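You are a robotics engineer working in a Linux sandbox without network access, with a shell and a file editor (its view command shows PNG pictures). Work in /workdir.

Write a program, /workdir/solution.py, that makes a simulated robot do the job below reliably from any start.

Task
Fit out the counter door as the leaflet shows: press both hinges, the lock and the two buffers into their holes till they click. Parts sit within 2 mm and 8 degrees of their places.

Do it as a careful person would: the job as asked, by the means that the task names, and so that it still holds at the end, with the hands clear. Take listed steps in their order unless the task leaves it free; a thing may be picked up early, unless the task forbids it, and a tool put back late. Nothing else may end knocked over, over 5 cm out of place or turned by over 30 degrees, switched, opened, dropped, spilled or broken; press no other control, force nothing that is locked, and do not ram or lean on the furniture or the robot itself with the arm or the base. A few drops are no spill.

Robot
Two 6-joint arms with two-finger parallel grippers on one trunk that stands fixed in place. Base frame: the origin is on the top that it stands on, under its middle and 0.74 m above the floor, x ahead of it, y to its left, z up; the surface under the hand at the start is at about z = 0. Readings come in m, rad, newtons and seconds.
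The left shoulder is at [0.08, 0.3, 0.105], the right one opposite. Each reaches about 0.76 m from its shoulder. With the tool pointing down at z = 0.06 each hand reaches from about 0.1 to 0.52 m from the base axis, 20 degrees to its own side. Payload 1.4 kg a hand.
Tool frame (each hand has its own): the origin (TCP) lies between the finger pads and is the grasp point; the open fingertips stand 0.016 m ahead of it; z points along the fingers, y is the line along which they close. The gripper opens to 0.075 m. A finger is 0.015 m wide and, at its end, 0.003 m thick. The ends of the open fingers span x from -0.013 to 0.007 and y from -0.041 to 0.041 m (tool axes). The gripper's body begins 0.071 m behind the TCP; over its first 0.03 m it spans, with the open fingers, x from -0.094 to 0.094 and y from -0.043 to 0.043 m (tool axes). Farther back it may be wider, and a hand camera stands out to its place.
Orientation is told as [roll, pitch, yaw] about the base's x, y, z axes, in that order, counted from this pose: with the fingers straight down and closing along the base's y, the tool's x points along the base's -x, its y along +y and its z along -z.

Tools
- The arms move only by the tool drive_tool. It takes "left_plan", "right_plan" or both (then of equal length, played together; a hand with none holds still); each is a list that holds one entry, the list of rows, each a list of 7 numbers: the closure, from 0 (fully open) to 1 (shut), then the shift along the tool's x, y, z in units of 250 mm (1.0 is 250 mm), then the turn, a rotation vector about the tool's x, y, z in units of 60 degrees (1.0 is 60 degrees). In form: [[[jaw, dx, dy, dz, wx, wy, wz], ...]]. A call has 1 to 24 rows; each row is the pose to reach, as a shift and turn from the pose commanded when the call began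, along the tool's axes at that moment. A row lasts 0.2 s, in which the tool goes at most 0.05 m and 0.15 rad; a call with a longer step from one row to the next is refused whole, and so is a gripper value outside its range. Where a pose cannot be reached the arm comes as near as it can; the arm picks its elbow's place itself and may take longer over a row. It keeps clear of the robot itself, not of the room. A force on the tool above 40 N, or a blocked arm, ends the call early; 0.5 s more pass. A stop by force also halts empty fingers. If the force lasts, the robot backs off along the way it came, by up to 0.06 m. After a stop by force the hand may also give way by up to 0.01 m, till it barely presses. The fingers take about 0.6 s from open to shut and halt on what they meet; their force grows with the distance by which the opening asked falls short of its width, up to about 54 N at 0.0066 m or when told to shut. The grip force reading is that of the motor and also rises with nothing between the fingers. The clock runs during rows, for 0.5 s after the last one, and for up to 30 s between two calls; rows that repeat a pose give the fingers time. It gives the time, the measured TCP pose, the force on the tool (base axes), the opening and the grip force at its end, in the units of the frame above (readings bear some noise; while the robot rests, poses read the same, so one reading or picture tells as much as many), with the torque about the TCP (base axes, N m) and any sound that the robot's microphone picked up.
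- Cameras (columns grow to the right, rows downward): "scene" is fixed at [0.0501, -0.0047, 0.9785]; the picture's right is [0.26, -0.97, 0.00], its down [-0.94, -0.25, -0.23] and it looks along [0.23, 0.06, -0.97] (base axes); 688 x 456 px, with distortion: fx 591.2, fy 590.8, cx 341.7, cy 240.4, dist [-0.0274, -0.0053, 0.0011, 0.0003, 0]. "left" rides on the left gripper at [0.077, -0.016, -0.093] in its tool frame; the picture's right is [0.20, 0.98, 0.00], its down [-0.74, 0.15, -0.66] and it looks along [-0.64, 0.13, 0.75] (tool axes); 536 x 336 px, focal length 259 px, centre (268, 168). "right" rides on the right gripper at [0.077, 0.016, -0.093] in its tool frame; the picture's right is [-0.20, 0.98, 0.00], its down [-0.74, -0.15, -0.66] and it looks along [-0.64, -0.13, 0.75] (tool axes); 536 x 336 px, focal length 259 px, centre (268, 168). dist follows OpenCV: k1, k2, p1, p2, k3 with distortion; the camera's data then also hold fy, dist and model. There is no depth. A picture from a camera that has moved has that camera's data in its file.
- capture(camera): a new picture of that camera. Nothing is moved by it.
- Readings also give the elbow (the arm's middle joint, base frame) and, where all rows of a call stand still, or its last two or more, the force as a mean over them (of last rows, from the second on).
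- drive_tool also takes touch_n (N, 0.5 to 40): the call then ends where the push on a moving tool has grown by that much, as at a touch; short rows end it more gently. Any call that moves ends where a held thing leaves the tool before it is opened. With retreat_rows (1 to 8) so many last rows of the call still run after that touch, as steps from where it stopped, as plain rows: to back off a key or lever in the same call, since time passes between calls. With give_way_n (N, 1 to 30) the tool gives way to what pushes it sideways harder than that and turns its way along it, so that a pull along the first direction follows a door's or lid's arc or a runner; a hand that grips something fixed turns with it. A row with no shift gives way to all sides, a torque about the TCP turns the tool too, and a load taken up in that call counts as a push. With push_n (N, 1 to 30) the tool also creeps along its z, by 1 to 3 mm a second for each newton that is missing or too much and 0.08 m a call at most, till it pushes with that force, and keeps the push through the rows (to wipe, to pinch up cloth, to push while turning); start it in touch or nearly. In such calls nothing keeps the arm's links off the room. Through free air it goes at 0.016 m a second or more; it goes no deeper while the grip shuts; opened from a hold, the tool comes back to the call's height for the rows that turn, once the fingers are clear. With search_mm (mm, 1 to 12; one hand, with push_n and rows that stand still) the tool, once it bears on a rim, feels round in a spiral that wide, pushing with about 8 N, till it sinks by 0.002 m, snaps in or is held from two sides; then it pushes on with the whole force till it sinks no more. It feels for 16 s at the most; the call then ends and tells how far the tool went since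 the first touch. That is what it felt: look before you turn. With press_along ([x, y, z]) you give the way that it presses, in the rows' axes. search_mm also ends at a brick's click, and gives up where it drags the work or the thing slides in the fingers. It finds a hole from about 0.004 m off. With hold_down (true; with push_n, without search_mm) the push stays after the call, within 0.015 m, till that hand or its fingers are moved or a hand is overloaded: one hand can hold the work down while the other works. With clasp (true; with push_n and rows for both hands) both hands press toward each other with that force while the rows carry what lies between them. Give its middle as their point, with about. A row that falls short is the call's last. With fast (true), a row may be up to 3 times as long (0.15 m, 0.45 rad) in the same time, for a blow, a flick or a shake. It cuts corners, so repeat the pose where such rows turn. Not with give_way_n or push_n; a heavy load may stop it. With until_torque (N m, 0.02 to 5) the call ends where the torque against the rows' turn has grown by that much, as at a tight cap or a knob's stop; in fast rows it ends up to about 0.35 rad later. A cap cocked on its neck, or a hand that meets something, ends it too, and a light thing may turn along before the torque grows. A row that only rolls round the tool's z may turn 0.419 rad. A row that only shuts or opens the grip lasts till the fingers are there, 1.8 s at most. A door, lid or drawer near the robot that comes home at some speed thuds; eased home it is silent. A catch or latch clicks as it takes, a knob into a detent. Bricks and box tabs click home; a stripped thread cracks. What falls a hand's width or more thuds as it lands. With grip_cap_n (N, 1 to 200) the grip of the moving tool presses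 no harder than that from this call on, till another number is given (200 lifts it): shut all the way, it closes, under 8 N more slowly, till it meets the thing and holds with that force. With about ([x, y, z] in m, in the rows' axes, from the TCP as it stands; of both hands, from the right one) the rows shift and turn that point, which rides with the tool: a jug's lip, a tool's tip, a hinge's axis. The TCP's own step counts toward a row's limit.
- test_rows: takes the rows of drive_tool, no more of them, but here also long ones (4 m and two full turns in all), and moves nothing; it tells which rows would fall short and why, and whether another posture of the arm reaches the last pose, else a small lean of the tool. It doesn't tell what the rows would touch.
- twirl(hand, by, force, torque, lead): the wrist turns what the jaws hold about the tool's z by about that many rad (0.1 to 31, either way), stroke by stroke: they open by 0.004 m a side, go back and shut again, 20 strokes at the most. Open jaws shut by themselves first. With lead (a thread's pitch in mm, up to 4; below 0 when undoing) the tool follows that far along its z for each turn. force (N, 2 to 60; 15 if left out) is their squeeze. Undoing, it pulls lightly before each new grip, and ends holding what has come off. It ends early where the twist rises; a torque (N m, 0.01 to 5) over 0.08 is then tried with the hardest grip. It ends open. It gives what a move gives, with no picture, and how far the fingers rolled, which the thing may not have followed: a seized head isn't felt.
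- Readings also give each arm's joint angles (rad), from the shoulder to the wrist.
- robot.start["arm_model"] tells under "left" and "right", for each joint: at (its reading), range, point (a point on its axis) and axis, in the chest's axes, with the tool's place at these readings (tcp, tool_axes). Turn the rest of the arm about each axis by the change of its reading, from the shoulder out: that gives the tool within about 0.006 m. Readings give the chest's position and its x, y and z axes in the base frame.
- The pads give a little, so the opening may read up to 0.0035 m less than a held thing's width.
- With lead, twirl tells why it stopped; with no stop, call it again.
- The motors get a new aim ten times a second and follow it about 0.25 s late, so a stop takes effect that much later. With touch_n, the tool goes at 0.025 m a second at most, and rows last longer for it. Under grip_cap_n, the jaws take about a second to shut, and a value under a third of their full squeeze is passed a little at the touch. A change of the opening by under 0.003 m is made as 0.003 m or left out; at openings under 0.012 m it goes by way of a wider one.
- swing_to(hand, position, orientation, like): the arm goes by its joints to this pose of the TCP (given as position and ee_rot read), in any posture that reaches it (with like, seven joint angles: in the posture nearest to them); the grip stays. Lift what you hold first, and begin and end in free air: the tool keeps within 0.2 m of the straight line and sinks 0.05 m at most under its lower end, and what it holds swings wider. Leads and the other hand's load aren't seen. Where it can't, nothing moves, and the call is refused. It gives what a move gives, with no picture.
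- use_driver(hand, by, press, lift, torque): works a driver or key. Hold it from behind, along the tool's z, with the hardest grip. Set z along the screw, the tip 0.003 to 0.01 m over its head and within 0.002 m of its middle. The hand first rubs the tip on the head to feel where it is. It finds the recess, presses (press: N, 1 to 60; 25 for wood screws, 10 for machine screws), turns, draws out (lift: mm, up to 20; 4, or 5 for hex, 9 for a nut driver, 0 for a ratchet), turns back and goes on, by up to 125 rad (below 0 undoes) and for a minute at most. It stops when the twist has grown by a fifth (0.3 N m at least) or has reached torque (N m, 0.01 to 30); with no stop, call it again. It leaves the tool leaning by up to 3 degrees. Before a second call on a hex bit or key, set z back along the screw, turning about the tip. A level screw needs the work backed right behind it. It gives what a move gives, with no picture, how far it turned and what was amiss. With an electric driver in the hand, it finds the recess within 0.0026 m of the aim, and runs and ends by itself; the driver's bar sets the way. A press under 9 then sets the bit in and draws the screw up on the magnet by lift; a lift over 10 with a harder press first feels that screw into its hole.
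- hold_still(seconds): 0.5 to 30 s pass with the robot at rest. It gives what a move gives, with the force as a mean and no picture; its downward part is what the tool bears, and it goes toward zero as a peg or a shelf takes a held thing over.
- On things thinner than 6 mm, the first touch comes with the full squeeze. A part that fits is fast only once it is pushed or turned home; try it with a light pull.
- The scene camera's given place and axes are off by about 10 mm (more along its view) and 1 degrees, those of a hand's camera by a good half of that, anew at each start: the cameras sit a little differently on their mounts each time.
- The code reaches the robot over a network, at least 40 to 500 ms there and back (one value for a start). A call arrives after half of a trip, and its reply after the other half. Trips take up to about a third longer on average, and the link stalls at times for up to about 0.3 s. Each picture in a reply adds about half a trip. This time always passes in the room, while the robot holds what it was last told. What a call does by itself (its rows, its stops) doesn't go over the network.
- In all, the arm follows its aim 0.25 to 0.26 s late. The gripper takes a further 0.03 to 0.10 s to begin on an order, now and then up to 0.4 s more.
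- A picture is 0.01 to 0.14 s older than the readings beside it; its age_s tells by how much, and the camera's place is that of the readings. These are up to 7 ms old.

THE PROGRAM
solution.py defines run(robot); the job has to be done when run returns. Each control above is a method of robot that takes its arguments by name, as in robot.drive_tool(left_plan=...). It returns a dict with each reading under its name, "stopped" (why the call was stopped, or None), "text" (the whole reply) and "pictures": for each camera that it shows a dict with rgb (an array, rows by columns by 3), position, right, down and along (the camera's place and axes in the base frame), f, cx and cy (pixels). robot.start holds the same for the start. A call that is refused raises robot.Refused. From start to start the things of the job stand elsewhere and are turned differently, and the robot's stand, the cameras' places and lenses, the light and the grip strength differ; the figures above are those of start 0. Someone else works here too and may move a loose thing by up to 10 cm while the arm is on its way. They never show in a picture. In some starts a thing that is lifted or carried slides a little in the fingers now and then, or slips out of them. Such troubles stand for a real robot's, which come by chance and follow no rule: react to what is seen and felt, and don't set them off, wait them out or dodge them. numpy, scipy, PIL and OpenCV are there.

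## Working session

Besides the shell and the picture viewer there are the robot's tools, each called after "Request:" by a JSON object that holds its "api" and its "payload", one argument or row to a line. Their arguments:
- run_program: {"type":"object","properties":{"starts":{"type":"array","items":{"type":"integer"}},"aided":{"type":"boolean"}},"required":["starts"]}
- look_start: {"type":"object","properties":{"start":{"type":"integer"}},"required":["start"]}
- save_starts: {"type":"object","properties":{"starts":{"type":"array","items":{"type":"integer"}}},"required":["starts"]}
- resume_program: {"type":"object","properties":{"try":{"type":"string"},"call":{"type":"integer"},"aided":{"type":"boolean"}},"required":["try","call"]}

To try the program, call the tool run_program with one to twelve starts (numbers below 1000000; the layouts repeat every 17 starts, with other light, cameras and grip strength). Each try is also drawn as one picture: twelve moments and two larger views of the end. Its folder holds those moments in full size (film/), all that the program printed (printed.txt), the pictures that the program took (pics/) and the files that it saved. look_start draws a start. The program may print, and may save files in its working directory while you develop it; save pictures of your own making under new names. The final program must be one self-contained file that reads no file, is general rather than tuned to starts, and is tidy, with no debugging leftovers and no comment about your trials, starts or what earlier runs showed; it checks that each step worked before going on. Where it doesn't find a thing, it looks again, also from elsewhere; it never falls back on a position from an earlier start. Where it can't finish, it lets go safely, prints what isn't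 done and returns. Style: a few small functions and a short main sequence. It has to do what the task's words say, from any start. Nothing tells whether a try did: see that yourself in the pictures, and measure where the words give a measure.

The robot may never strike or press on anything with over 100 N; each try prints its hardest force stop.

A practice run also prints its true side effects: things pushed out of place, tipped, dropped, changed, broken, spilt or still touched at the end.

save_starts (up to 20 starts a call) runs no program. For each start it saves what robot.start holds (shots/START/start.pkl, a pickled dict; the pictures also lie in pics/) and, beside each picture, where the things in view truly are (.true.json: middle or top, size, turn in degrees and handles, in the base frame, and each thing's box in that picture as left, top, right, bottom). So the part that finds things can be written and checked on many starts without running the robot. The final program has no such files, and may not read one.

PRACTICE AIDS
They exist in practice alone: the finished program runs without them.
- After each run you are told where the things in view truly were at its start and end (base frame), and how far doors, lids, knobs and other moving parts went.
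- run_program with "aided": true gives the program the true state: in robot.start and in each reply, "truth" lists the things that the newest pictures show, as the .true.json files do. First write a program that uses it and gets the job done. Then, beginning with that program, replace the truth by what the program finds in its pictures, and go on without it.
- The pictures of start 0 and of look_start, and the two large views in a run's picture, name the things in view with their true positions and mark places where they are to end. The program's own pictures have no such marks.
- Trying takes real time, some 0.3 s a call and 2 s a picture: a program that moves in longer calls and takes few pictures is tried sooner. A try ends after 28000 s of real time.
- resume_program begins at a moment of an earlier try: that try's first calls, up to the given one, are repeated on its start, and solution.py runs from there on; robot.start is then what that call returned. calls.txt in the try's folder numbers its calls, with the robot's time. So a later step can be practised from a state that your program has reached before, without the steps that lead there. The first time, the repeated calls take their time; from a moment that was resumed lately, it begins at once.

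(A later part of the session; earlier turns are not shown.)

```bash
cd /workdir; cat src/10_geometry.py src/20_shapes.py src/30_vision.py
```

```text
"""Fit out the counter door: press in both hinges, then the lock, then the two buffers.

The arms calibrate themselves on the door and the parts boards, find each part by fitting its
shape to the pictures, and plan a grip that suits both the part's rest and its hole.
"""
from collections import namedtuple
from contextlib import suppress
from functools import lru_cache
from itertools import permutations, product

import cv2
import numpy as np
from numpy.linalg import inv, norm
from scipy.optimize import least_squares
from scipy.sparse.csgraph import dijkstra
from scipy.spatial import ConvexHull
from scipy.spatial.transform import Rotation

MM, DEG = 0.001, np.pi / 180
X, Y, Z = np.eye(3)


# ---------------------------------------------------------------- poses and solids

def pose(turn=None, at=(0.0, 0.0, 0.0)):
    """A 4x4 pose, or a stack of them, from rotation matrices and places."""
    turn, at = np.eye(3) if turn is None else turn, np.asarray(at, float)
    out = np.zeros(np.broadcast_shapes(turn.shape[:-2], at.shape[:-1]) + (4, 4))
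    out[..., :3, :3], out[..., :3, 3], out[..., 3, 3] = turn, at, 1
    return out


def about(axis, angle):
    """Rotation matrices about a unit axis."""
    k, a = np.cross(np.eye(3), axis), np.asarray(angle, float)[..., None, None]
    return np.eye(3) + np.sin(a) * k + (1 - np.cos(a)) * (k @ k)


def twist(x):
    """The pose given by a rotation vector followed by a shift."""
    return pose(Rotation.from_rotvec(x[..., :3]).as_matrix(), x[..., 3:])


def untwist(T):
    return np.concatenate([Rotation.from_matrix(T[..., :3, :3]).as_rotvec(), T[..., :3, 3]], -1)


def raised(T, height):
    return pose(at=np.multiply.outer(height, Z)) @ T


def righted(T):
    return pose(about(Z, np.arctan2(T[1, 0], T[0, 0])), T[:3, 3])


def carry(T, points):
    """Points, given in the frame T (or a stack of frames), in the frame outside it."""
    return points @ np.swapaxes(T[..., :3, :3], -1, -2) + T[..., None, :3, 3]


def unit(v):
    return v / np.maximum(norm(v, axis=-1, keepdims=True), 1e-12)


def lattice(*axes):
    return np.stack(np.meshgrid(*axes, indexing="ij"), -1).reshape(-1, len(axes)).astype(float)


def span(reach, step):
    return np.arange(-round(reach / step), round(reach / step) + 1) * step


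def hull(points):
    """A convex solid as rows (normal, offset), which are negative inside it."""
    return np.unique(ConvexHull(points).equations.round(7), axis=0)


def box(low, high):
    return np.c_[np.r_[np.eye(3), -np.eye(3)], np.r_[-np.array(high, float), low]]


def placed(T, solids, grow=0.0):
    back = inv(T)
    return [solid @ back - [0, 0, 0, grow] for solid in solids]


def beam(start, end, radius):
    along = unit(end - start)
    side = unit(np.cross(along, Z + 0.01 * X))
    frame = pose(np.c_[side, np.cross(along, side), along], start)
    return placed(frame, [box([0, 0, 0], [0, 0, norm(end - start)])], radius)[0]


def stacked(solids):
    return np.concatenate(solids).astype("f4"), np.cumsum([0] + [len(s) for s in solids[:-1]])


def distance(solids, points):
    """How far, at least, each point lies outside all the solids."""
    planes, firsts = stacked(solids)
    flat, out = points.reshape(-1, 3).astype("f4"), []
    for chunk in np.array_split(flat, len(flat) // 8000 + 1):
        heights = planes[:, :3] @ chunk.T + planes[:, 3:]
        out.append(np.min([h.max(0) for h in np.split(heights, firsts[1:])], 0))
    return np.concatenate(out).reshape(points.shape[:-1])


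def crosses(solids, starts, ends):
    """Which of the segments pass through a solid."""
    if not solids or not len(starts):
        return np.zeros(len(starts), bool)
    planes, firsts = stacked(solids)
    a = starts.astype("f4") @ planes[:, :3].T + planes[:, 3]
    slope = (ends - starts).astype("f4") @ planes[:, :3].T + np.float32(1e-12)
    t = -a / slope
    enter = np.maximum.reduceat(np.where(slope < 0, t, 0), firsts, axis=1)
    leave = np.minimum.reduceat(np.where(slope < 0, 1, t), firsts, axis=1)
    return (np.maximum(enter, 0) < np.minimum(leave, 1)).any(1)


# ---------------------------------------------------------------- shapes (drawn in mm)

def circle(r, x=0.0, y=0.0, n=24):
    angles = (np.arange(n) + 0.5) * 2 * np.pi / n
    return np.c_[x + r * np.cos(angles), y + r * np.sin(angles)]


def oblong(x0, x1, y0, y1, r=0.0):
    """A rectangle's outline, its corners rounded by r."""
    corners = np.array([[x1 - r, y1 - r], [x0 + r, y1 - r], [x0 + r, y0 + r], [x1 - r, y0 + r]])
    return np.repeat(corners, 6, 0) + circle(r) if r else corners


def level(outline, z):
    return np.c_[outline, np.full(len(outline), z)] * MM


def prism(outline, z0, z1, top=None):
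    return level(outline, z0), level(outline if top is None else top, z1)


def stations(loop, pitch):
    """Evenly spaced points round a loop, with the direction and the number of the side of each."""
    sides = np.roll(loop, -1, 0) - loop
    ends = np.cumsum(norm(sides, axis=1))
    count = max(8, round(ends[-1] / pitch))
    run = (np.arange(count) + 0.5) * ends[-1] / count
    side = np.searchsorted(ends, run)
    way = unit(sides[side])
    return loop[side] + sides[side] - (ends[side] - run)[:, None] * way, way, side


def skin_points(pieces, extra=16):
    """The pieces' main corners, and more points in the widest gaps between them."""
    chosen = np.unique(np.vstack([loop[::len(loop) // 4] for piece in pieces for loop in piece]), axis=0)
    dense = np.vstack([stations(loop, 3 * MM)[0] for low, high in pieces for loop in np.linspace(low, high, 7)])
    for _ in range(extra):
        chosen = np.vstack([chosen, dense[norm(dense[:, None] - chosen, axis=2).min(1).argmax()]])
    return chosen


class Shape:
    """Convex pieces and flat marks on them, with samples of the edges that a camera sees.

    A tone says whether the thing or the mark is lighter (1) or darker (-1) than what is round it.
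    """

    def __init__(self, pieces, marks=(), tone=0, pitch=2.5, edges=True):
        self.solids = [hull(np.vstack(piece)) for piece in pieces]
        self.cores = placed(np.eye(4), self.solids, -0.25 * MM)
        self.boxes = [box(np.vstack(piece).min(0), np.vstack(piece).max(0)) for piece in pieces]
        self.corners = np.vstack([np.vstack(piece) for piece in pieces])
        self.centre = (self.corners.min(0) + self.corners.max(0)) / 2
        self.skin = skin_points(pieces)
        self.tone, self.rows = tone, []
        for low, high in pieces if edges else ():
            self.add_piece(low, high, pitch * MM)
        for loop, mark_tone in marks:
            at, way, _ = stations(loop, min(pitch * MM, np.ptp(loop, axis=0).max() / 4))
            up = unit(np.cross(loop, np.roll(loop, -1, 0)).sum(0))
            self.add(at + 0.05 * MM * up, way, up, up, np.cross(way, up), mark_tone, False)
        rows = np.vstack(self.rows or [np.zeros((1, 17))])
        rows = rows[distance(self.solids, rows[:, :3] + 0.2 * MM * rows[:, 9:12]) > 0.1 * MM]
        self.at, self.way, self.face_a, self.face_b, self.out = np.split(rows[:, :15], 5, 1)
        self.tones, self.outline_only = rows[:, 15], rows[:, 16] > 0

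    def add(self, at, way, face_a, face_b, out, tone, outline_only):
        columns = [np.broadcast_to(v, at.shape) for v in (at, way, face_a, face_b, out)]
        self.rows.append(np.hstack(columns + [np.tile([tone, outline_only], (len(at), 1))]))

    def add_piece(self, low, high, pitch):
        faces = unit(np.cross(np.roll(low, -1, 0) - low, high - low))
        for loop, lid in ((low, -Z), (high, Z)):
            at, way, side = stations(loop, pitch)
            self.add(at, way, lid, faces[side], lid + faces[side], self.tone, self.tone != 0)
        for a, b, face, before in zip(low, high, faces, np.roll(faces, 1, 0)):
            count = int(norm(b - a) / pitch + 0.3)
            at = a + (b - a) * (np.arange(count)[:, None] + 0.5) / max(count, 1)
            self.add(at, unit(b - a), face, before, face + before, self.tone, self.tone != 0 or len(low) > 8)

    def visible(self, eye):
        """The numbers of the edge samples that show from a point in the shape's own frame."""
        sight = eye - self.at
        a, b = (sight * self.face_a).sum(1) > 0, (sight * self.face_b).sum(1) > 0
        shown = np.flatnonzero(np.where(self.outline_only, a ^ b, a | b))
        at = self.at[shown]
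        if self.tone:
            beyond = at + 0.5 * MM * unit(self.out[shown])
            return shown[~crosses(self.solids, 2 * beyond - eye, eye)]
        return shown[~crosses(self.cores, at, eye)]


def slab(outline, thickness, holes=()):
    marks = [(level(outline, 0), 1)] + [(level(circle(r, x, y), 0), -1) for x, y, r in holes]
    (x0, y0), (x1, y1) = outline.min(0), outline.max(0)
    return Shape([prism(oblong(x0, x1, y0, y1), -thickness, 0)], marks, pitch=5, edges=False)


def finger_pieces(side, profile):
    """A finger from rows (z, rear x, front x, inner y, outer y), as it stands when shut."""
    loops = [level(oblong(x0, x1, *np.sort([side * y0, side * y1])), z)
             for z, x0, x1, y0, y1 in profile]
    return list(zip(loops, loops[1:]))


SLAB_TOP = 18 * MM
CUPS, LOCK_HOLE, BUFFER_HOLES = [(-95, 78), (95, 78)], (0, -74), [(-138, -82), (138, -82)]
DOOR = slab(oblong(-160, 160, -100, 100), 18,
            [(x, y, 17.6) for x, y in CUPS] + [(x + s, y - 9.5, 4.1) for x, y in CUPS for s in (-22.5, 22.5)]
            + [(*LOCK_HOLE, 9.6), (-13.5, -60.5, 2.7), (13.5, -60.5, 2.7)] + [(x, y, 3.1) for x, y in BUFFER_HOLES])
BOARD = slab(oblong(-62.5, 62.5, -90, 90, 6), 18)
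LEAFLET = slab(oblong(-210, 210, 0, 306), 3)
LEAFLET_LEAN = pose(about(X, 60 * DEG))

# A part's origin is the point that comes to lie in the middle of its hole's mouth; z is up.
HINGE = Shape(
    [prism(oblong(-31.3, 31.3, -18.6, -0.4, 9), 0, 1.8), prism(circle(18.6), 0, 1.8), prism(circle(17.4), -12, 0),
     prism(circle(3.9, -22.5, -9.5, 12), -10, 0), prism(circle(3.9, 22.5, -9.5, 12), -10, 0),
     prism(oblong(-9, 9, 1.6, 16.2, 2), 1.8, 66.9)],
    [(level(oblong(-10.4, 10.4, -13, 13), 1.8), -1)]
    + [(level(circle(3.7, x, -9.5), 1.8), -1) for x in (-22.5, 22.5)]
    + [(level(circle(3.1, 0, z), -1.6) @ about(X, -90 * DEG), -1) for z in (32, 50)])
LOCK = Shape(
    [prism(oblong(-19.7, 19.7, -19.7, 19.7), 0, 13), prism(oblong(-8.5, 8.5, -24.3, -19.7), 3.9, 9.5),
     prism(circle(9.3), -16, 0), prism(circle(2.4, -13.5, 13.5, 12), -13, 0), prism(circle(2.4, 13.5, 13.5, 12), -13, 0)],
    [(level(circle(2.8, x, 13.6), 13), -1) for x in (-13.6, 13.6)], pitch=2)
BUFFER = Shape([prism(circle(7.9), 0, 9.1), prism(circle(7.9), 9.1, 11.3, circle(6.1)), prism(circle(2.8, n=12), -8.7, 0)],
               tone=-1, pitch=1.3)

FINGER = [(-71, -94, 7, 4, 27), (-55, -94, 6.6, 3.1, 24), (-29.5, -62, 6.6, 1.8, 13.8),
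          (-14.6, -43.5, 6.5, 0.9, 7.6), (-2.1, -28, 6.3, 0.2, 5.5), (13, -9.1, 6.3, 0, 3)]
FINGERS = {side: Shape(finger_pieces(side, FINGER), edges=False) for side in (-1, 1)}
PAD = hull(MM * np.array([[x, y, row[0]] for row in FINGER for x in row[1:3] for y in (-99, 99)]))
# ---------------------------------------------------------------- fitting shapes to pictures

Edges = namedtuple("Edges", "at pixel normal tone length")
Matches = namedtuple("Matches", "at pixel normal weight")
BINS, CHANCE = 16, 0.3


class View:
    """A picture, the pose of its camera, and the solids that stood in the way of it."""

    def __init__(self, picture, camera, blockers):
        self.rgb, self.camera, self.blockers = picture["rgb"], camera, blockers
        self.focal = np.array([picture["f"], picture.get("fy", picture["f"])])
        self.middle = np.array([picture["cx"], picture["cy"]]) - 0.5
        if "dist" in picture:
            lens = np.c_[np.r_[np.diag(self.focal), [[0, 0]]], np.r_[self.middle, 1]]
            self.rgb = cv2.undistort(self.rgb, lens, np.array(picture["dist"], float))
        self.size = np.array(self.rgb.shape[1::-1])

    @property
    def eye(self):
        return self.camera[:3, 3]

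    def project(self, points, camera=None):
        camera = self.camera if camera is None else camera
        local = (points - camera[:3, 3]) @ camera[:3, :3]
        return local[..., :2] / np.maximum(local[..., 2:], 1e-3) * self.focal + self.middle

    def inside(self, pixels, border=0):
        return ((pixels >= border) & (pixels <= self.size - 1 - border)).all(-1)

    def sees(self, points, blockers=(), border=4):
        return self.inside(self.project(points), border) & ~crosses(self.blockers + list(blockers), points, self.eye)

    def edges(self, shape, T, blockers=()):
        """The shape's visible edge samples, as they would lie in the picture."""
        eye = carry(inv(T), self.eye)[0]
        shown = shape.visible(eye)
        shown = shown[self.sees(carry(T, shape.at[shown]), blockers)]
        at = shape.at[shown]
        pixel, ahead, outside = (self.project(carry(T, at + 1e-4 * v))
                                 for v in (0, shape.way[shown], shape.out[shown]))
        normal = unit(ahead - pixel)[:, ::-1] * [1, -1]
        normal *= np.where(((outside - pixel) * normal).sum(1) < 0, -1, 1)[:, None]
        length = norm(np.cross(shape.way[shown], unit(at - eye)), axis=1).astype("f4")
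        return Edges(at, pixel, normal, shape.tones[shown], length)

    @lru_cache(maxsize=16)
    def edge_maps(self, spread):
        """Per direction, how much each pixel is like an edge: first those that get darker, then any."""
        if spread:
            disc = cv2.getStructuringElement(cv2.MORPH_ELLIPSE, (2 * spread + 1,) * 2)
            return np.array([cv2.dilate(layer, disc) for layer in self.edge_maps(0)])
        image = cv2.GaussianBlur(self.rgb.astype("f4"), (0, 0), 0.8)
        scale = 8 * (cv2.GaussianBlur(image.mean(2), (0, 0), 1.5)[..., None] + 25)
        gx, gy = cv2.Sobel(image, -1, 1, 0) / scale, cv2.Sobel(image, -1, 0, 1) / scale
        xx, xy, yy, dx, dy = (g @ np.full(3, 1 / 3, "f4") for g in (gx * gx, gx * gy, gy * gy, gx, gy))
        darker, lighter, either = [], [], []
        for c, s in zip(*(f(np.arange(BINS // 2, dtype="f4") * 2 * np.pi / BINS) for f in (np.cos, np.sin))):
            power = np.maximum(c * c * xx + 2 * c * s * xy + s * s * yy, 0)
            like = (255 * power / (power + 0.04 ** 2) * (power / (xx + yy + 1e-9)) ** 3).astype("u1")
            falls = c * dx + s * dy < 0
            darker.append(like * falls), lighter.append(like * ~falls), either.append(like)
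        return np.array(darker + lighter + either)

    def likeness(self, edges, T, shifts, spread):
        """The summed edge likeness of the samples, for each of some shifts of their shape."""
        turn = np.arctan2(edges.normal[:, 1], edges.normal[:, 0]) + np.pi * (edges.tone < 0)
        way = np.rint(turn * BINS / (2 * np.pi)).astype(int) % BINS
        layer = np.where(edges.tone == 0, BINS + way % (BINS // 2), way)
        lens = np.c_[np.r_[np.diag(self.focal), [self.middle + 0.5]], Z]
        at, moves = (carry(inv(self.camera) @ T, edges.at) @ lens).T, (shifts @ self.camera[:3, :3] @ lens).T
        x, y, depth = moves.astype("f4")[:, :, None] + at.astype("f4")[:, None]
        width, height = self.size.tolist()
        index = (y / depth).astype("i4") * width + (x / depth).astype("i4") + (layer * width * height).astype("i4")
        return self.edge_maps(spread).take(index, mode="clip") @ edges.length / 255

    def match(self, edges, reach):
        """For each edge sample, the likeliest edge of the picture along its normal."""
        steps = span(reach + 1, 0.5)
        grid = (edges.pixel[:, None] + edges.normal[:, None] * steps[:, None]).astype("f4")
        along = edges.normal[:, None, ::-1].astype("f4") * np.float32([0.7, -0.7])
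        image = self.rgb.astype("f4")
        line = sum(cv2.remap(image, grid + k * along, None, cv2.INTER_CUBIC, borderMode=cv2.BORDER_REPLICATE)
                   for k in (-1, 0, 1)) / 3
        change, tone = line[:, 2:] - line[:, :-2], edges.tone[:, None]
        slope = np.where(tone == 0, norm(change, axis=2) / 3 ** 0.5, -tone * change.mean(2))
        before, here, after = slope[:, :-2], slope[:, 1:-1], slope[:, 2:]
        contrast = np.maximum(here, 0) / (line[:, 2:-2].mean(2) + 25)
        strength = contrast ** 2 / (contrast ** 2 + 0.08 ** 2) * (here >= before) * (here > after)
        pick = np.arange(len(grid)), (strength * np.exp(-(steps[2:-2] / reach) ** 2)).argmax(1)
        peak = np.clip(0.25 * (after - before) / np.maximum(2 * here - before - after, 1e-6), -0.25, 0.25)
        offset = steps[2:-2][pick[1]] + peak[pick]
        return Matches(edges.at, edges.pixel + edges.normal * offset[:, None], edges.normal, strength[pick])

    def misses(self, matches, T, camera=None):
        return ((self.project(carry(T, matches.at), camera) - matches.pixel) * matches.normal).sum(1)


def agreement(views, shape, T, blockers=(), play=0.0):
    """How well, from 0 to 1, the pictures show the shape at this pose, give or take some pixels; and on how many samples."""
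    total = count = 0
    for view in views:
        edges = view.edges(shape, T, blockers)
        if len(edges.at):
            matches = view.match(edges, 1.5 + play)
            miss = view.misses(matches, T) + lattice(span(play, 0.5), span(play, 0.5)) @ edges.normal.T
            total += (np.exp(-miss ** 2) @ (matches.weight * edges.length)).max()
            count += edges.length.sum()
    return total / (count + 8), count


def sweep(views, shape, poses, shifts, blockers=(), spread=1, keep=3):
    """Try each pose at each shift and give the few that match the pictures best."""
    found = []
    for T in poses:
        total = np.zeros(len(shifts))
        for view in views:
            edges = view.edges(shape, T, blockers)
            total += view.likeness(edges, T, shifts, spread) - CHANCE * edges.length.sum()
        found.append((total.max(), pose(at=shifts[total.argmax()]) @ T))
    return [T for _, T in sorted(found, key=lambda f: -f[0])[:keep]]


def pull(view, matches, T, frame, reach):
    """Weighted linear equations for the twist of T, in a frame's axes, that puts its edges on their matches."""
    miss = view.misses(matches, T)
    slope = np.stack([view.misses(matches, pose(at=1e-5 * axis) @ T) - miss for axis in frame[:3, :3].T], 1) / 1e-5
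    weight = np.sqrt(matches.weight) / (1 + (3 * miss / reach) ** 2) / reach
    return np.c_[np.cross(carry(inv(frame) @ T, matches.at), slope), slope, miss] * weight[:, None]


def refine(views, shape, T, doubt, blockers=(), frame=None, reaches=(3, 2, 1.5, 1.5), expected=None):
    """Pull a pose onto the pictures' edges; doubt is its spread (turn, shift) in a frame's axes."""
    frame = pose(at=carry(T, shape.centre)[0]) if frame is None else frame
    expected = T if expected is None else expected
    for reach in reaches:
        seen = [(view, view.edges(shape, T, blockers)) for view in views]
        seen = [(view, view.match(edges, reach)) for view, edges in seen if len(edges.at)]
        for _ in range(3):
            prior = np.c_[np.eye(6), untwist(inv(frame) @ T @ inv(expected) @ frame)] / doubt[:, None]
            rows = np.vstack([prior] + [pull(view, matches, T, frame, reach) for view, matches in seen])
            T = frame @ twist(np.linalg.lstsq(rows[:, :6], -rows[:, 6], rcond=None)[0]) @ inv(frame) @ T
    return T


def best_fit(views, shape, families, shifts, doubt, blockers, spread=1, frame=None):
    """The agreement and the pose of the best fit near any of some families of poses, at any of the shifts."""
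    reaches = (*range(2 * spread + 1, 2, -2), 2, 1.5, 1.5)
    fits = [refine(views, shape, T, doubt, blockers, frame, reaches)
            for poses in families for T in sweep(views, shape, poses, shifts, blockers, spread)]
    scores, counts = np.array([agreement(views, shape, T, blockers, 2.0 * (len(views) > 1)) for T in fits]).T
    best = ((scores - CHANCE) * counts).argmax()
    return scores[best], fits[best]


def spread_of(turn, shift):
    return np.r_[np.broadcast_to(turn, 3) * DEG, np.broadcast_to(shift, 3) * MM]
```

```bash
cd /workdir; cat src/40_arm.py src/50_bench.py
```

```text
# ---------------------------------------------------------------- one arm

UPPER, FORE, WRIST, BEND = 0.264, 0.2522, 0.074, 0.2402
WRIST_IN_TOOL = np.array([-0.044, 0.0, -0.166])
LOW = np.array([-2.4, -1.53, 0.035, -1.535, -1.535, -2.059])
HIGH = np.array([2.4, 2.05, 3.05, 1.535, 1.535, 2.059])
DOWN = np.diag([-1.0, 1.0, -1.0])
OPEN = 75 * MM
DROOP = np.array([0, 0.2, 0.1, 0.12, 0, 0]) * DEG
STIFFNESS = np.array([80, 80, 80, 13, 13, 13])
SHAKES = np.outer((-1) ** np.arange(10), [1, 1, -1, 1, -1, 1])
PALM = box([-0.094, -0.05, -0.101], [0.02, 0.05, -0.068])
LINK_MIX = np.array([[0, 1 - k, k, 0] for k in (0, 0.25, 0.5, 0.75, 1)] + [[0, 0, 0.5, 0.5], [0, 0, 0, 1]])
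HAND_BALLS = MM * np.array(
    [[-44, 0, z, 36] for z in (-105, -135)] + [[x, y, -85, 18] for x in (-80, -44, -8) for y in (-35, 0, 35)]
    + [[x, 0, -108, 14] for x in (10, 35, 60)] + [[85, y, -109, 16] for y in (-24, 0, 24)])


def leans(q):
    """How far the upper arm, the forearm and the wrist lean from the upright."""
    return np.cumsum(q[..., 1:4], -1) - [0, BEND, 0]


def skeleton(q):
    """The places of the shoulder, elbow and wrist joints and the tool's pose, seen from the arm's foot."""
    yaw, lean = about(Z, q[..., 0]), leans(q)
    links = np.stack([np.sin(lean), 0 * lean, np.cos(lean)], -1) * [[UPPER], [FORE], [WRIST]]
    joints = (np.cumsum(np.insert(links, 0, 0, -2), -2) + 0.02 * X) @ np.swapaxes(yaw, -1, -2)
    turn = yaw @ about(Y, lean[..., 2]) @ about(X, q[..., 4]) @ about(Z, q[..., 5])
    return joints, pose(turn, joints[..., 3, :] - turn @ WRIST_IN_TOOL)


def angles_for(T):
    """The joint angles for a tool pose seen from the arm's foot; nan where there are none."""
    x, y, z = np.moveaxis(T[..., :3, 3] + T[..., :3, :3] @ WRIST_IN_TOOL, -1, 0)
    yaw = np.arctan2(y, x)
    turn = about(Z, -yaw) @ T[..., :3, :3]
    lean = np.arctan2(turn[..., 0, 2], turn[..., 2, 2]) % (2 * np.pi)
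    out, up = np.hypot(x, y) - 0.02 - WRIST * np.sin(lean), z - WRIST * np.cos(lean)
    with np.errstate(invalid="ignore"):
        bend = np.arccos((out ** 2 + up ** 2 - UPPER ** 2 - FORE ** 2) / (2 * UPPER * FORE))
    shoulder = np.arctan2(out, up) - np.arctan2(FORE * np.sin(bend), UPPER + FORE * np.cos(bend))
    return np.stack([yaw, shoulder, bend + BEND, lean - shoulder - bend - BEND,
                     -np.arcsin(np.clip(turn[..., 1, 2], -1, 1)), np.arctan2(turn[..., 1, 0], turn[..., 1, 1])], -1)


def slack(q):
    """How far the joints are from their limits, and the wrist from standing over the foot."""
    outward = np.sin(leans(q)) @ [UPPER, FORE, WRIST] - 0.015
    return np.nan_to_num(np.minimum(np.minimum(q - LOW, HIGH - q).min(-1), 3 * outward), nan=-1)


def gravity(q):
    """Roughly the torque, in N m, that the arm's weight puts on each joint."""
    return (np.sin(leans(q)) * [9.0, 5.4, 1.7]) @ np.c_[np.zeros(3), np.tri(3), np.zeros((3, 2))]


def friction(q):
    """How far each joint's aim has to lead before the joint moves."""
    return ([0.5, 0.2, 0.25, 0.8, 1.05, 0.85] + np.abs(gravity(q)) * [0, 0.11, 0.12, 0.3, 0, 0]) * DEG


def finger_poses(tool, opening):
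    return [(FINGERS[side], tool @ pose(at=np.multiply.outer(opening, side / 2 * Y))) for side in (-1, 1)]


def camera_pose(picture):
    axes = np.c_[picture["right"], picture["down"], picture["along"]]
    return pose(Rotation.from_matrix(axes).as_matrix(), picture["position"])


class Trouble(Exception):
    """A step did not work out."""


class Arm:
    """An arm's joints as read (q) and as commanded (aim), and the errors found in its model."""

    def __init__(self, robot, hand):
        self.robot, self.hand, self.side = robot, hand, 1 if hand == "left" else -1
        self.plain_foot = pose(at=[0.06, 0.3 * self.side, 0.105])
        self.clicks = 0
        self.read(robot.start)
        self.plain_mount = inv(self.plain(self.q)) @ camera_pose(robot.start["pictures"][hand])
        self.aim, self.opening, self.load, self.tried = self.q, OPEN, None, []
        self.set_errors(np.zeros(25))

    def set_errors(self, errors):
        """Errors count in units of their usual spread: joint zeros, backlash, flex, foot, camera mount."""
        self.errors, self.zeros = errors, 2.5 * DEG * errors[:6]
        self.backlash = ([0.17, 0.2, 0.1, 0.1, 0.1, 0.1] + 0.07 * errors[6:12]) * DEG
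        self.flex = (0.08 + 0.05 * errors[12]) * DEG
        self.foot = self.plain_foot @ twist(spread_of(1, [2, 4, 5]) * errors[13:19])
        self.mount = self.plain_mount @ twist(spread_of(0.6, [4, 4, 7]) * errors[19:])

    def offsets(self, q, lead=0.0):
        """How far the links truly are from the motors' angles."""
        weight = gravity(q)
        return self.zeros + self.flex * weight + self.backlash * np.tanh(5 * weight - 2 * lead / friction(q))

    def read(self, reply):
        turn = Rotation.from_euler("xyz", reply[self.hand + "_ee_rot"]).as_matrix() @ DOWN
        self.q = angles_for(inv(self.plain_foot) @ pose(turn, reply[self.hand + "_position"]))
        self.width, self.reply = reply[self.hand + "_width"], reply
        self.clicks += any(sound in str(reply.get("heard")) for sound in ("snap", "click"))

    @property
    def gap(self):
        return max(self.opening, self.width) if self.load else self.opening

    @property
    def holds(self):
        return self.opening == 0 and self.width > 2 * MM

    def plain(self, q):
        return self.plain_foot @ skeleton(q)[1]

    def tool(self, q=None, aim=None):
        """The tool's true pose, now or at other readings."""
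        q, aim = (self.q, self.aim) if q is None else (q, aim)
        return self.foot @ skeleton(q + self.offsets(q, aim - q))[1]

    def solve(self, T):
        links = angles_for(inv(self.foot) @ T)
        return links - self.offsets(links - self.offsets(links))

    def balls(self, q, opening, laden):
        """Centres and radii of balls that stand for the arm, its fingers and what they hold."""
        joints, tool = skeleton(q + self.offsets(q))
        tool = self.foot @ tool
        large = [carry(self.foot, LINK_MIX @ joints), carry(tool, HAND_BALLS[:, :3])]
        small = [carry(T, finger.skin) for finger, T in finger_poses(tool, opening)]
        small += [carry(tool @ self.load.in_hand, self.load.shape.skin)] if self.load and laden else []
        radii = np.r_[np.full(len(LINK_MIX), 0.042), HAND_BALLS[:, 3], np.zeros(sum(s.shape[-2] for s in small))]
        return np.concatenate(large + small, -2), radii

    def own_room(self, q):
        """The gap between the hand and the arm's own upper link."""
        joints, tool = skeleton(q)
        elbow, hand = joints[..., 1:2, :] - joints[..., :1, :], carry(tool, HAND_BALLS[:, :3]) - joints[..., :1, :]
        nearest = np.clip((hand * elbow).sum(-1, keepdims=True) / UPPER ** 2, 0, 1) * elbow
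        return (norm(hand - nearest, axis=-1) - HAND_BALLS[:, 3]).min(-1) - 0.032

    def link_solids(self):
        joints, tool = carry(self.foot, skeleton(self.q + self.zeros)[0]), self.tool()
        chain = np.vstack([joints[0] - 0.08 * Z, joints, carry(tool, HAND_BALLS[0, :3])])
        return [beam(a, b, 0.04) for a, b in zip(chain, chain[1:])] + placed(tool, [PALM])

    def finger_solids(self, grow):
        return [s for finger, T in finger_poses(self.tool(), self.width) for s in placed(T, finger.solids, grow)]

    def solids(self):
        stalk = beam(*carry(self.tool(), np.array([[0, 0, -0.105], [0.085, 0, -0.102]])), 0.025)
        return self.link_solids() + self.finger_solids(5 * MM) + [stalk]

    def call(self, tool, **arguments):
        """Use one of the robot's tools; gives the reason if it fell short."""
        try:
            self.read(getattr(self.robot, tool)(**arguments))
        except self.robot.Refused:
            return "a move was refused"
        return self.reply["stopped"] or ("out of reach" in self.reply["text"] and "a pose was out of reach")

    def sync(self):
        """Make the commanded pose, which a stop of either arm resets, known again by commanding the present one."""
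        self.aim = np.clip(self.q, LOW + 0.01, HIGH - 0.01)
        T = self.plain(self.aim)
        angles = Rotation.from_matrix(T[:3, :3] @ DOWN).as_euler("xyz")
        self.call("swing_to", hand=self.hand, position=T[:3, 3].tolist(), orientation=angles.tolist(),
                  like=list(self.reply[self.hand + "_joint angles"]))

    def play(self, aims, **options):
        """Drive through joint aims, a row for each; gives the reason if it fell short."""
        for first in range(0, len(aims), 24):
            chunk = np.clip(aims[first:first + 24], LOW, HIGH)
            moves = untwist(inv(self.plain(self.aim)) @ self.plain(chunk))
            rows = [[1 - self.opening / OPEN, *(m[3:] / 0.25).tolist(), *(m[:3] / (60 * DEG)).tolist()] for m in moves]
            stopped = self.call("drive_tool", **{self.hand + "_plan": [rows]}, **options)
            self.aim = chunk[-1]
            if stopped or "push_n" in options:
                self.sync()
                return stopped
        return None

    def paced(self, corners, stride):
        """Joint aims from the present one through some corners, in steps that a row allows."""
        aims = [self.aim]
        for corner in corners:
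            fine = self.plain(np.linspace(aims[-1], corner, 13))
            steps = untwist(inv(fine[:-1]) @ fine[1:])
            rows = 12 * max(norm(steps[:, :3], axis=1).max() / 0.14, norm(steps[:, 3:], axis=1).max() / stride)
            aims += list(np.linspace(aims[-1], corner, int(rows) + 2)[1:])
        return aims[1:]

    def follow(self, corners, stride=0.045, rest=3, **options):
        """Go through joint poses, each aim leading its joint by the friction that holds it back."""
        aims, stuck, lead = [], self.q, self.aim - self.q
        for q in corners:
            moves = np.abs(q - stuck) > 0.12 * DEG
            lead = np.where(moves, np.sign(q - stuck) * friction(q) - DROOP, lead)
            stuck = np.where(moves, q, stuck)
            aims.append(stuck + lead)
        aims = self.paced(aims, stride)
        before = ([self.aim] + aims)[-2]
        aims[-1:] = [before + share * (aims[-1] - before) for share in [0.55, 0.85] + [1] * rest]
        return self.play(aims, **options)

    def slide(self, T, step=0.008, **options):
        """Move the tool straight to a pose."""
        start = self.tool()
        move = untwist(inv(start) @ T)
        count = int(max(norm(move[3:]) / step, norm(move[:3]) / 0.06)) + 1
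        path = self.solve(start @ twist(np.linspace(move / count, move, count)))
        path = path[slack(path) > -0.03]
        return self.follow(path, **options) if len(path) else None

    def nearby(self, T):
        """The joint angles for a pose that is close at hand."""
        q = self.solve(T)
        if slack(q).min() < -0.03 or np.abs(q - self.q).max() > 0.6:
            raise Trouble("a pose was out of reach")
        return q

    def shake(self, aims, sizes):
        """Hold an aim, or go through twenty, while shaking the joints free of their friction."""
        aims = np.broadcast_to(aims, (20, 6))
        shaken = aims + np.repeat(SHAKES * np.reshape(sizes, (-1, 1)), 2, 0) * friction(self.q)
        return self.play(self.paced(aims[:1], 0.045) + list(shaken) + [aims[-1]] * 2)

    def settle(self, T, within=MM):
        """Bring the tool exactly to a pose, shaking ever more gently."""
        q, bias = self.nearby(T), -DROOP
        for _ in range(3):
            miss = self.tool()[:3, 3] - T[:3, 3]
            there = norm(miss * [1, 1, 0.7]) < within and np.abs(self.q - q).max() < 0.5 * DEG
            if there or self.shake(q + bias, np.linspace(1.4, 0.45, 10)):
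                break
            bias = np.clip(bias + 0.4 * (q - self.q), -0.6 * DEG, 0.6 * DEG)

    def sink(self, T):
        """Let the tool down to a pose or on to what is in the way; gives the height by which it stays above."""
        self.shake(np.linspace(self.q, self.nearby(T), 20) - DROOP, 1.35)
        return (self.tool() - T)[2, 3]

    def bear_down(self, force, sway=0.0):
        """Put a force straight down on the tool, by leading each joint by what its spring has to give."""
        heights = skeleton(self.q + 1e-4 * np.eye(7, 6))[1][:, 2, 3] / 1e-4
        self.shake(self.q - DROOP - force * (heights[:6] - heights[6]) / STIFFNESS + sway, 1.2)
        log("   bear", (self.aim - self.q) / DEG, self.reply[self.hand + "_ft_force"])  #dev

    def set_jaws(self, opening, **options):
        self.opening = float(np.clip(opening, 0, OPEN))
        return self.play([self.aim] * 4, **options)
# ---------------------------------------------------------------- the bench: what stands where, and how to get about

class Lost(Exception):
    """A thing is not to be found, so the whole bench has to be looked over again."""


class Thing:
    def __init__(self, name, shape, T):
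        self.name, self.shape, self.pose = name, shape, T

    @property
    def centre(self):
        return carry(self.pose, self.shape.centre)[0]

    def boxes(self, grow=0.0):
        return placed(self.pose, self.shape.boxes, grow)

    def solids(self, grow=0.0):
        return placed(self.pose, self.shape.solids, grow)


TABLE = np.array([[0.0, 0, 1, 0]])
MAST = [box([-0.055, -0.055, 0], [0.055, 0.055, 0.12]), beam(0.1 * Z, np.array([-0.2, 0, 0.6]), 0.04)]
FOOT = hull(np.vstack(prism(circle(64, n=12), -105, 25)))
EFFORT = np.array([1.0, 1.0, 0.8, 0.5, 0.4, 0.25])


class Bench:
    def __init__(self, robot):
        self.robot, self.arms = robot, [Arm(robot, "left"), Arm(robot, "right")]
        self.door, self.boards, self.leaflet, self.parts, self.views = None, [], [], [], []
        self.headroom, self.dice = 0.1, np.random.default_rng(1)

    @property
    def slabs(self):
        return ([self.door] if self.door else []) + self.boards

    @property
    def clicks(self):
        return sum(arm.clicks for arm in self.arms)

    def kin(self, kind):
        return [part for part in self.parts if part.kind is kind]

    def other(self, arm):
        return self.arms[arm is self.arms[0]]

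    def nearest_arm(self, point):
        return min(self.arms, key=lambda arm: norm(point - arm.foot[:3, 3]))

    def obstacles(self, *skipped):
        """Solids for all that stands on the bench; headroom covers what has not been found yet."""
        things = [thing for thing in self.slabs + self.parts if thing not in skipped]
        return [TABLE - [0, 0, 0, self.headroom]] + MAST + self.leaflet + [s for t in things for s in t.boxes()]

    def blockers(self, *skipped):
        things = [thing for thing in self.slabs + self.parts if thing not in skipped]
        return self.leaflet + [s for t in things for s in t.boxes(-0.5 * MM)]

    def ground(self, points):
        """The height of the table, the door or a board under some points."""
        flat = points * [1, 1, 0] + SLAB_TOP / 2 * Z
        return SLAB_TOP * (distance([box for slab in self.slabs for box in slab.boxes()], flat) < 0)

    def clearings(self, part):
        """Free spots, on the door and on the table, on which a part can be put down."""
        door = carry(self.door.pose, lattice(np.array([0, -0.07, 0.07]), [0], [0]))
        table = lattice(np.arange(0.2, 0.45, 0.03), span(0.42, 0.03), [0])
        table = table[distance(self.obstacles(part)[1:], table + 0.01 * Z) > 0.03 + np.ptp(part.shape.corners) / 2]
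        nearest = [table[norm(table - [0.32, y, 0], axis=1).argmin()] for y in (-0.15, 0.15) if len(table)]
        return np.array([*door, *nearest])

    def room(self, arm, q, solids, opening=None, laden=True):
        """The gap between the arm, at each of these joint angles, and the solids."""
        centres, radii = arm.balls(q, arm.gap if opening is None else opening, laden)
        return np.minimum((distance(solids + placed(arm.plain_foot, [FOOT]), centres) - radii).min(-1), arm.own_room(q))

    def route(self, arm, goal, margin):
        """Corners of a free way to the goal, or None; near its ends it may be as tight as they are."""
        solids = self.obstacles(arm.load) + self.other(arm).solids()
        ends = np.array([arm.q, goal])
        tight = self.room(arm, ends, solids) - 2 * MM
        if tight[1] < -6 * MM:
            return None

        def free(q):
            away = norm((q[:, None] - ends) * EFFORT, axis=2)
            return (self.room(arm, q, solids) > np.minimum((tight + 0.05 * away).min(1), margin)) & (slack(q) > -0.03)

        def passable(a, b):
            return free(np.linspace(a, b, int(norm((b - a) * EFFORT) / 0.025) + 3)).all()

        if passable(*ends):
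            return [goal]
        share = np.clip(self.dice.uniform(-0.3, 1.3, (500, 1)), 0, 1)
        nodes = ends[0] + share * (ends[1] - ends[0]) + self.dice.normal([0, -0.1, -0.1, 0, 0, 0], 0.5, (500, 6)) \
            * self.dice.uniform(0.1, 1, (500, 1))
        nodes = nodes[slack(nodes) > 0.02]
        nodes = np.vstack([ends, nodes[free(nodes)][:120]])
        cost, sound = norm((nodes[:, None] - nodes) * EFFORT, axis=2) ** 1.2 + 0.1, set()
        cost[0, 1] = cost[1, 0] = 0
        for _ in range(600):
            after, path = dijkstra(cost, indices=1, return_predecessors=True)[1], [0]
            if after[0] < 0:
                break
            while path[-1] != 1:
                path.append(after[path[-1]])
            for a, b in zip(path, path[1:]):
                if (a, b) not in sound and not passable(nodes[a], nodes[b]):
                    cost[a, b] = cost[b, a] = 0
                    break
                sound.add((a, b))
            else:
                return list(nodes[path[1:]])
        return None

    def travel(self, arm, goal):
        arm.sync()
        for margin in (0.025, 0.015, 0.008):
            corners = self.route(arm, goal, margin)
            if corners:
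                break
        else:
            raise Trouble(f"no free way for the {arm.hand} arm")
        way = np.vstack([arm.q] + corners)
        way = np.vstack([np.linspace(a, b, 3)[1:] for a, b in zip(way, way[1:])])
        stopped = arm.follow(way, stride=0.035 if arm.load else 0.045, rest=5)
        if stopped:
            raise Trouble(stopped)

    def park(self, arm):
        rest = np.array([0.35 * arm.side, -0.55, 1.25, 1.2, 0, 0])
        if np.abs(arm.q - rest).max() > 0.1:
            self.travel(arm, rest)

    def snap(self, arm):
        """A picture from a hand's camera."""
        picture = self.robot.capture(camera=arm.hand)["pictures"][arm.hand]
        view = View(picture, arm.tool() @ arm.mount, arm.finger_solids(1.5 * MM))
        view.blockers += placed(arm.tool(), [PALM]) + arm.link_solids()[:3] + self.other(arm).solids() + MAST
        view.arm, view.q, view.aim, view.width = arm, arm.q, arm.aim, arm.width
        return view

    def look_from(self, arm, q):
        with suppress(Trouble):
            self.park(self.other(arm))
            self.travel(arm, q)
        self.views.append(self.snap(arm))
        return self.views[-1]

    def overview(self):
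        """A picture from the scene camera."""
        picture = self.robot.capture(camera="scene")["pictures"]["scene"]
        return View(picture, camera_pose(picture), [s for arm in self.arms for s in arm.solids()] + MAST)

    def glimpses(self, arm, q, points):
        """How well, from 0 to 1, the arm's camera would see each point from each joint pose."""
        tools = arm.tool(q, q)
        in_tool, eyes = carry(inv(tools), points), (tools @ arm.mount)[:, None, :3, 3]
        ahead = carry(inv(arm.mount), in_tool)
        seen = (np.abs(ahead[..., :2]) < ahead[..., 2:] * [0.98, 0.6]).all(-1)
        hand = [s for finger, T in finger_poses(np.eye(4), arm.opening) for s in placed(T, finger.solids, 2 * MM)]
        seen[seen] = ~crosses(hand + [PALM], in_tool[seen], arm.mount[:3, 3]) & ~crosses(
            self.blockers() + MAST, *(np.broadcast_to(ends, in_tool.shape)[seen] for ends in (points, eyes)))
        return seen * unit(eyes - points)[..., 2] / (1 + (norm(eyes - points, axis=-1) / 0.42) ** 4)

    def scan(self, arm, points, count, near, far):
        """Take pictures that between them show the points best."""
        targets = points[self.dice.choice(len(points), 5)] * 0.6 + points.mean(0) * 0.4
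        q = np.vstack([self.outlooks(arm, target, near, far, 50)[:40] for target in targets])
        if not len(q):
            return
        quality, need, chosen = self.glimpses(arm, q, points), np.ones(len(points)), []
        for _ in range(count):
            novelty = np.minimum(norm(q[:, None] - ([arm.q] + chosen), axis=2).min(1), 1)
            best = (quality @ need * novelty).argmax()
            chosen.append(q[best])
            need *= 1 - 0.7 * quality[best]
        for goal in in_order(chosen, arm.q):
            self.look_from(arm, goal)

    def outlooks(self, arm, target, near, far, lowest, skipped=None):
        """Joint angles from which the arm's camera sees a point, from at least some degrees above it."""
        count = 1500
        heading, roll = self.dice.uniform(0, 2 * np.pi, (2, count))
        sight = about(Z, heading) @ about(Y, (180 - self.dice.uniform(0, 90 - lowest, count)) * DEG)
        eyes = target - sight[:, :, 2] * self.dice.uniform(near, far, (count, 1))
        q = arm.solve(pose(sight @ about(Z, roll) @ about(X, -0.28), eyes) @ inv(arm.mount))
        fit = (slack(q) > 0.06) & ~crosses(self.blockers(skipped) + MAST, eyes, target + 5 * MM * Z)
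        q = q[fit][:300]
        return q[self.room(arm, q, self.obstacles() + self.other(arm).solids()) > 0.02] if len(q) else q


def varied(q, count, start, traits):
    """Some of the joint poses whose traits differ most."""
    chosen = [0][:len(q)]
    while len(chosen) < min(count, len(q)):
        chosen.append(norm(traits[:, None] - traits[chosen], axis=2).min(1).argmax())
    return in_order(q[chosen], start)


def in_order(goals, start):
    order, rest = [start], list(goals)
    while rest:
        order.append(rest.pop(int(norm((np.array(rest) - order[-1]) * EFFORT, axis=1).argmin())))
    return order[1:]
```

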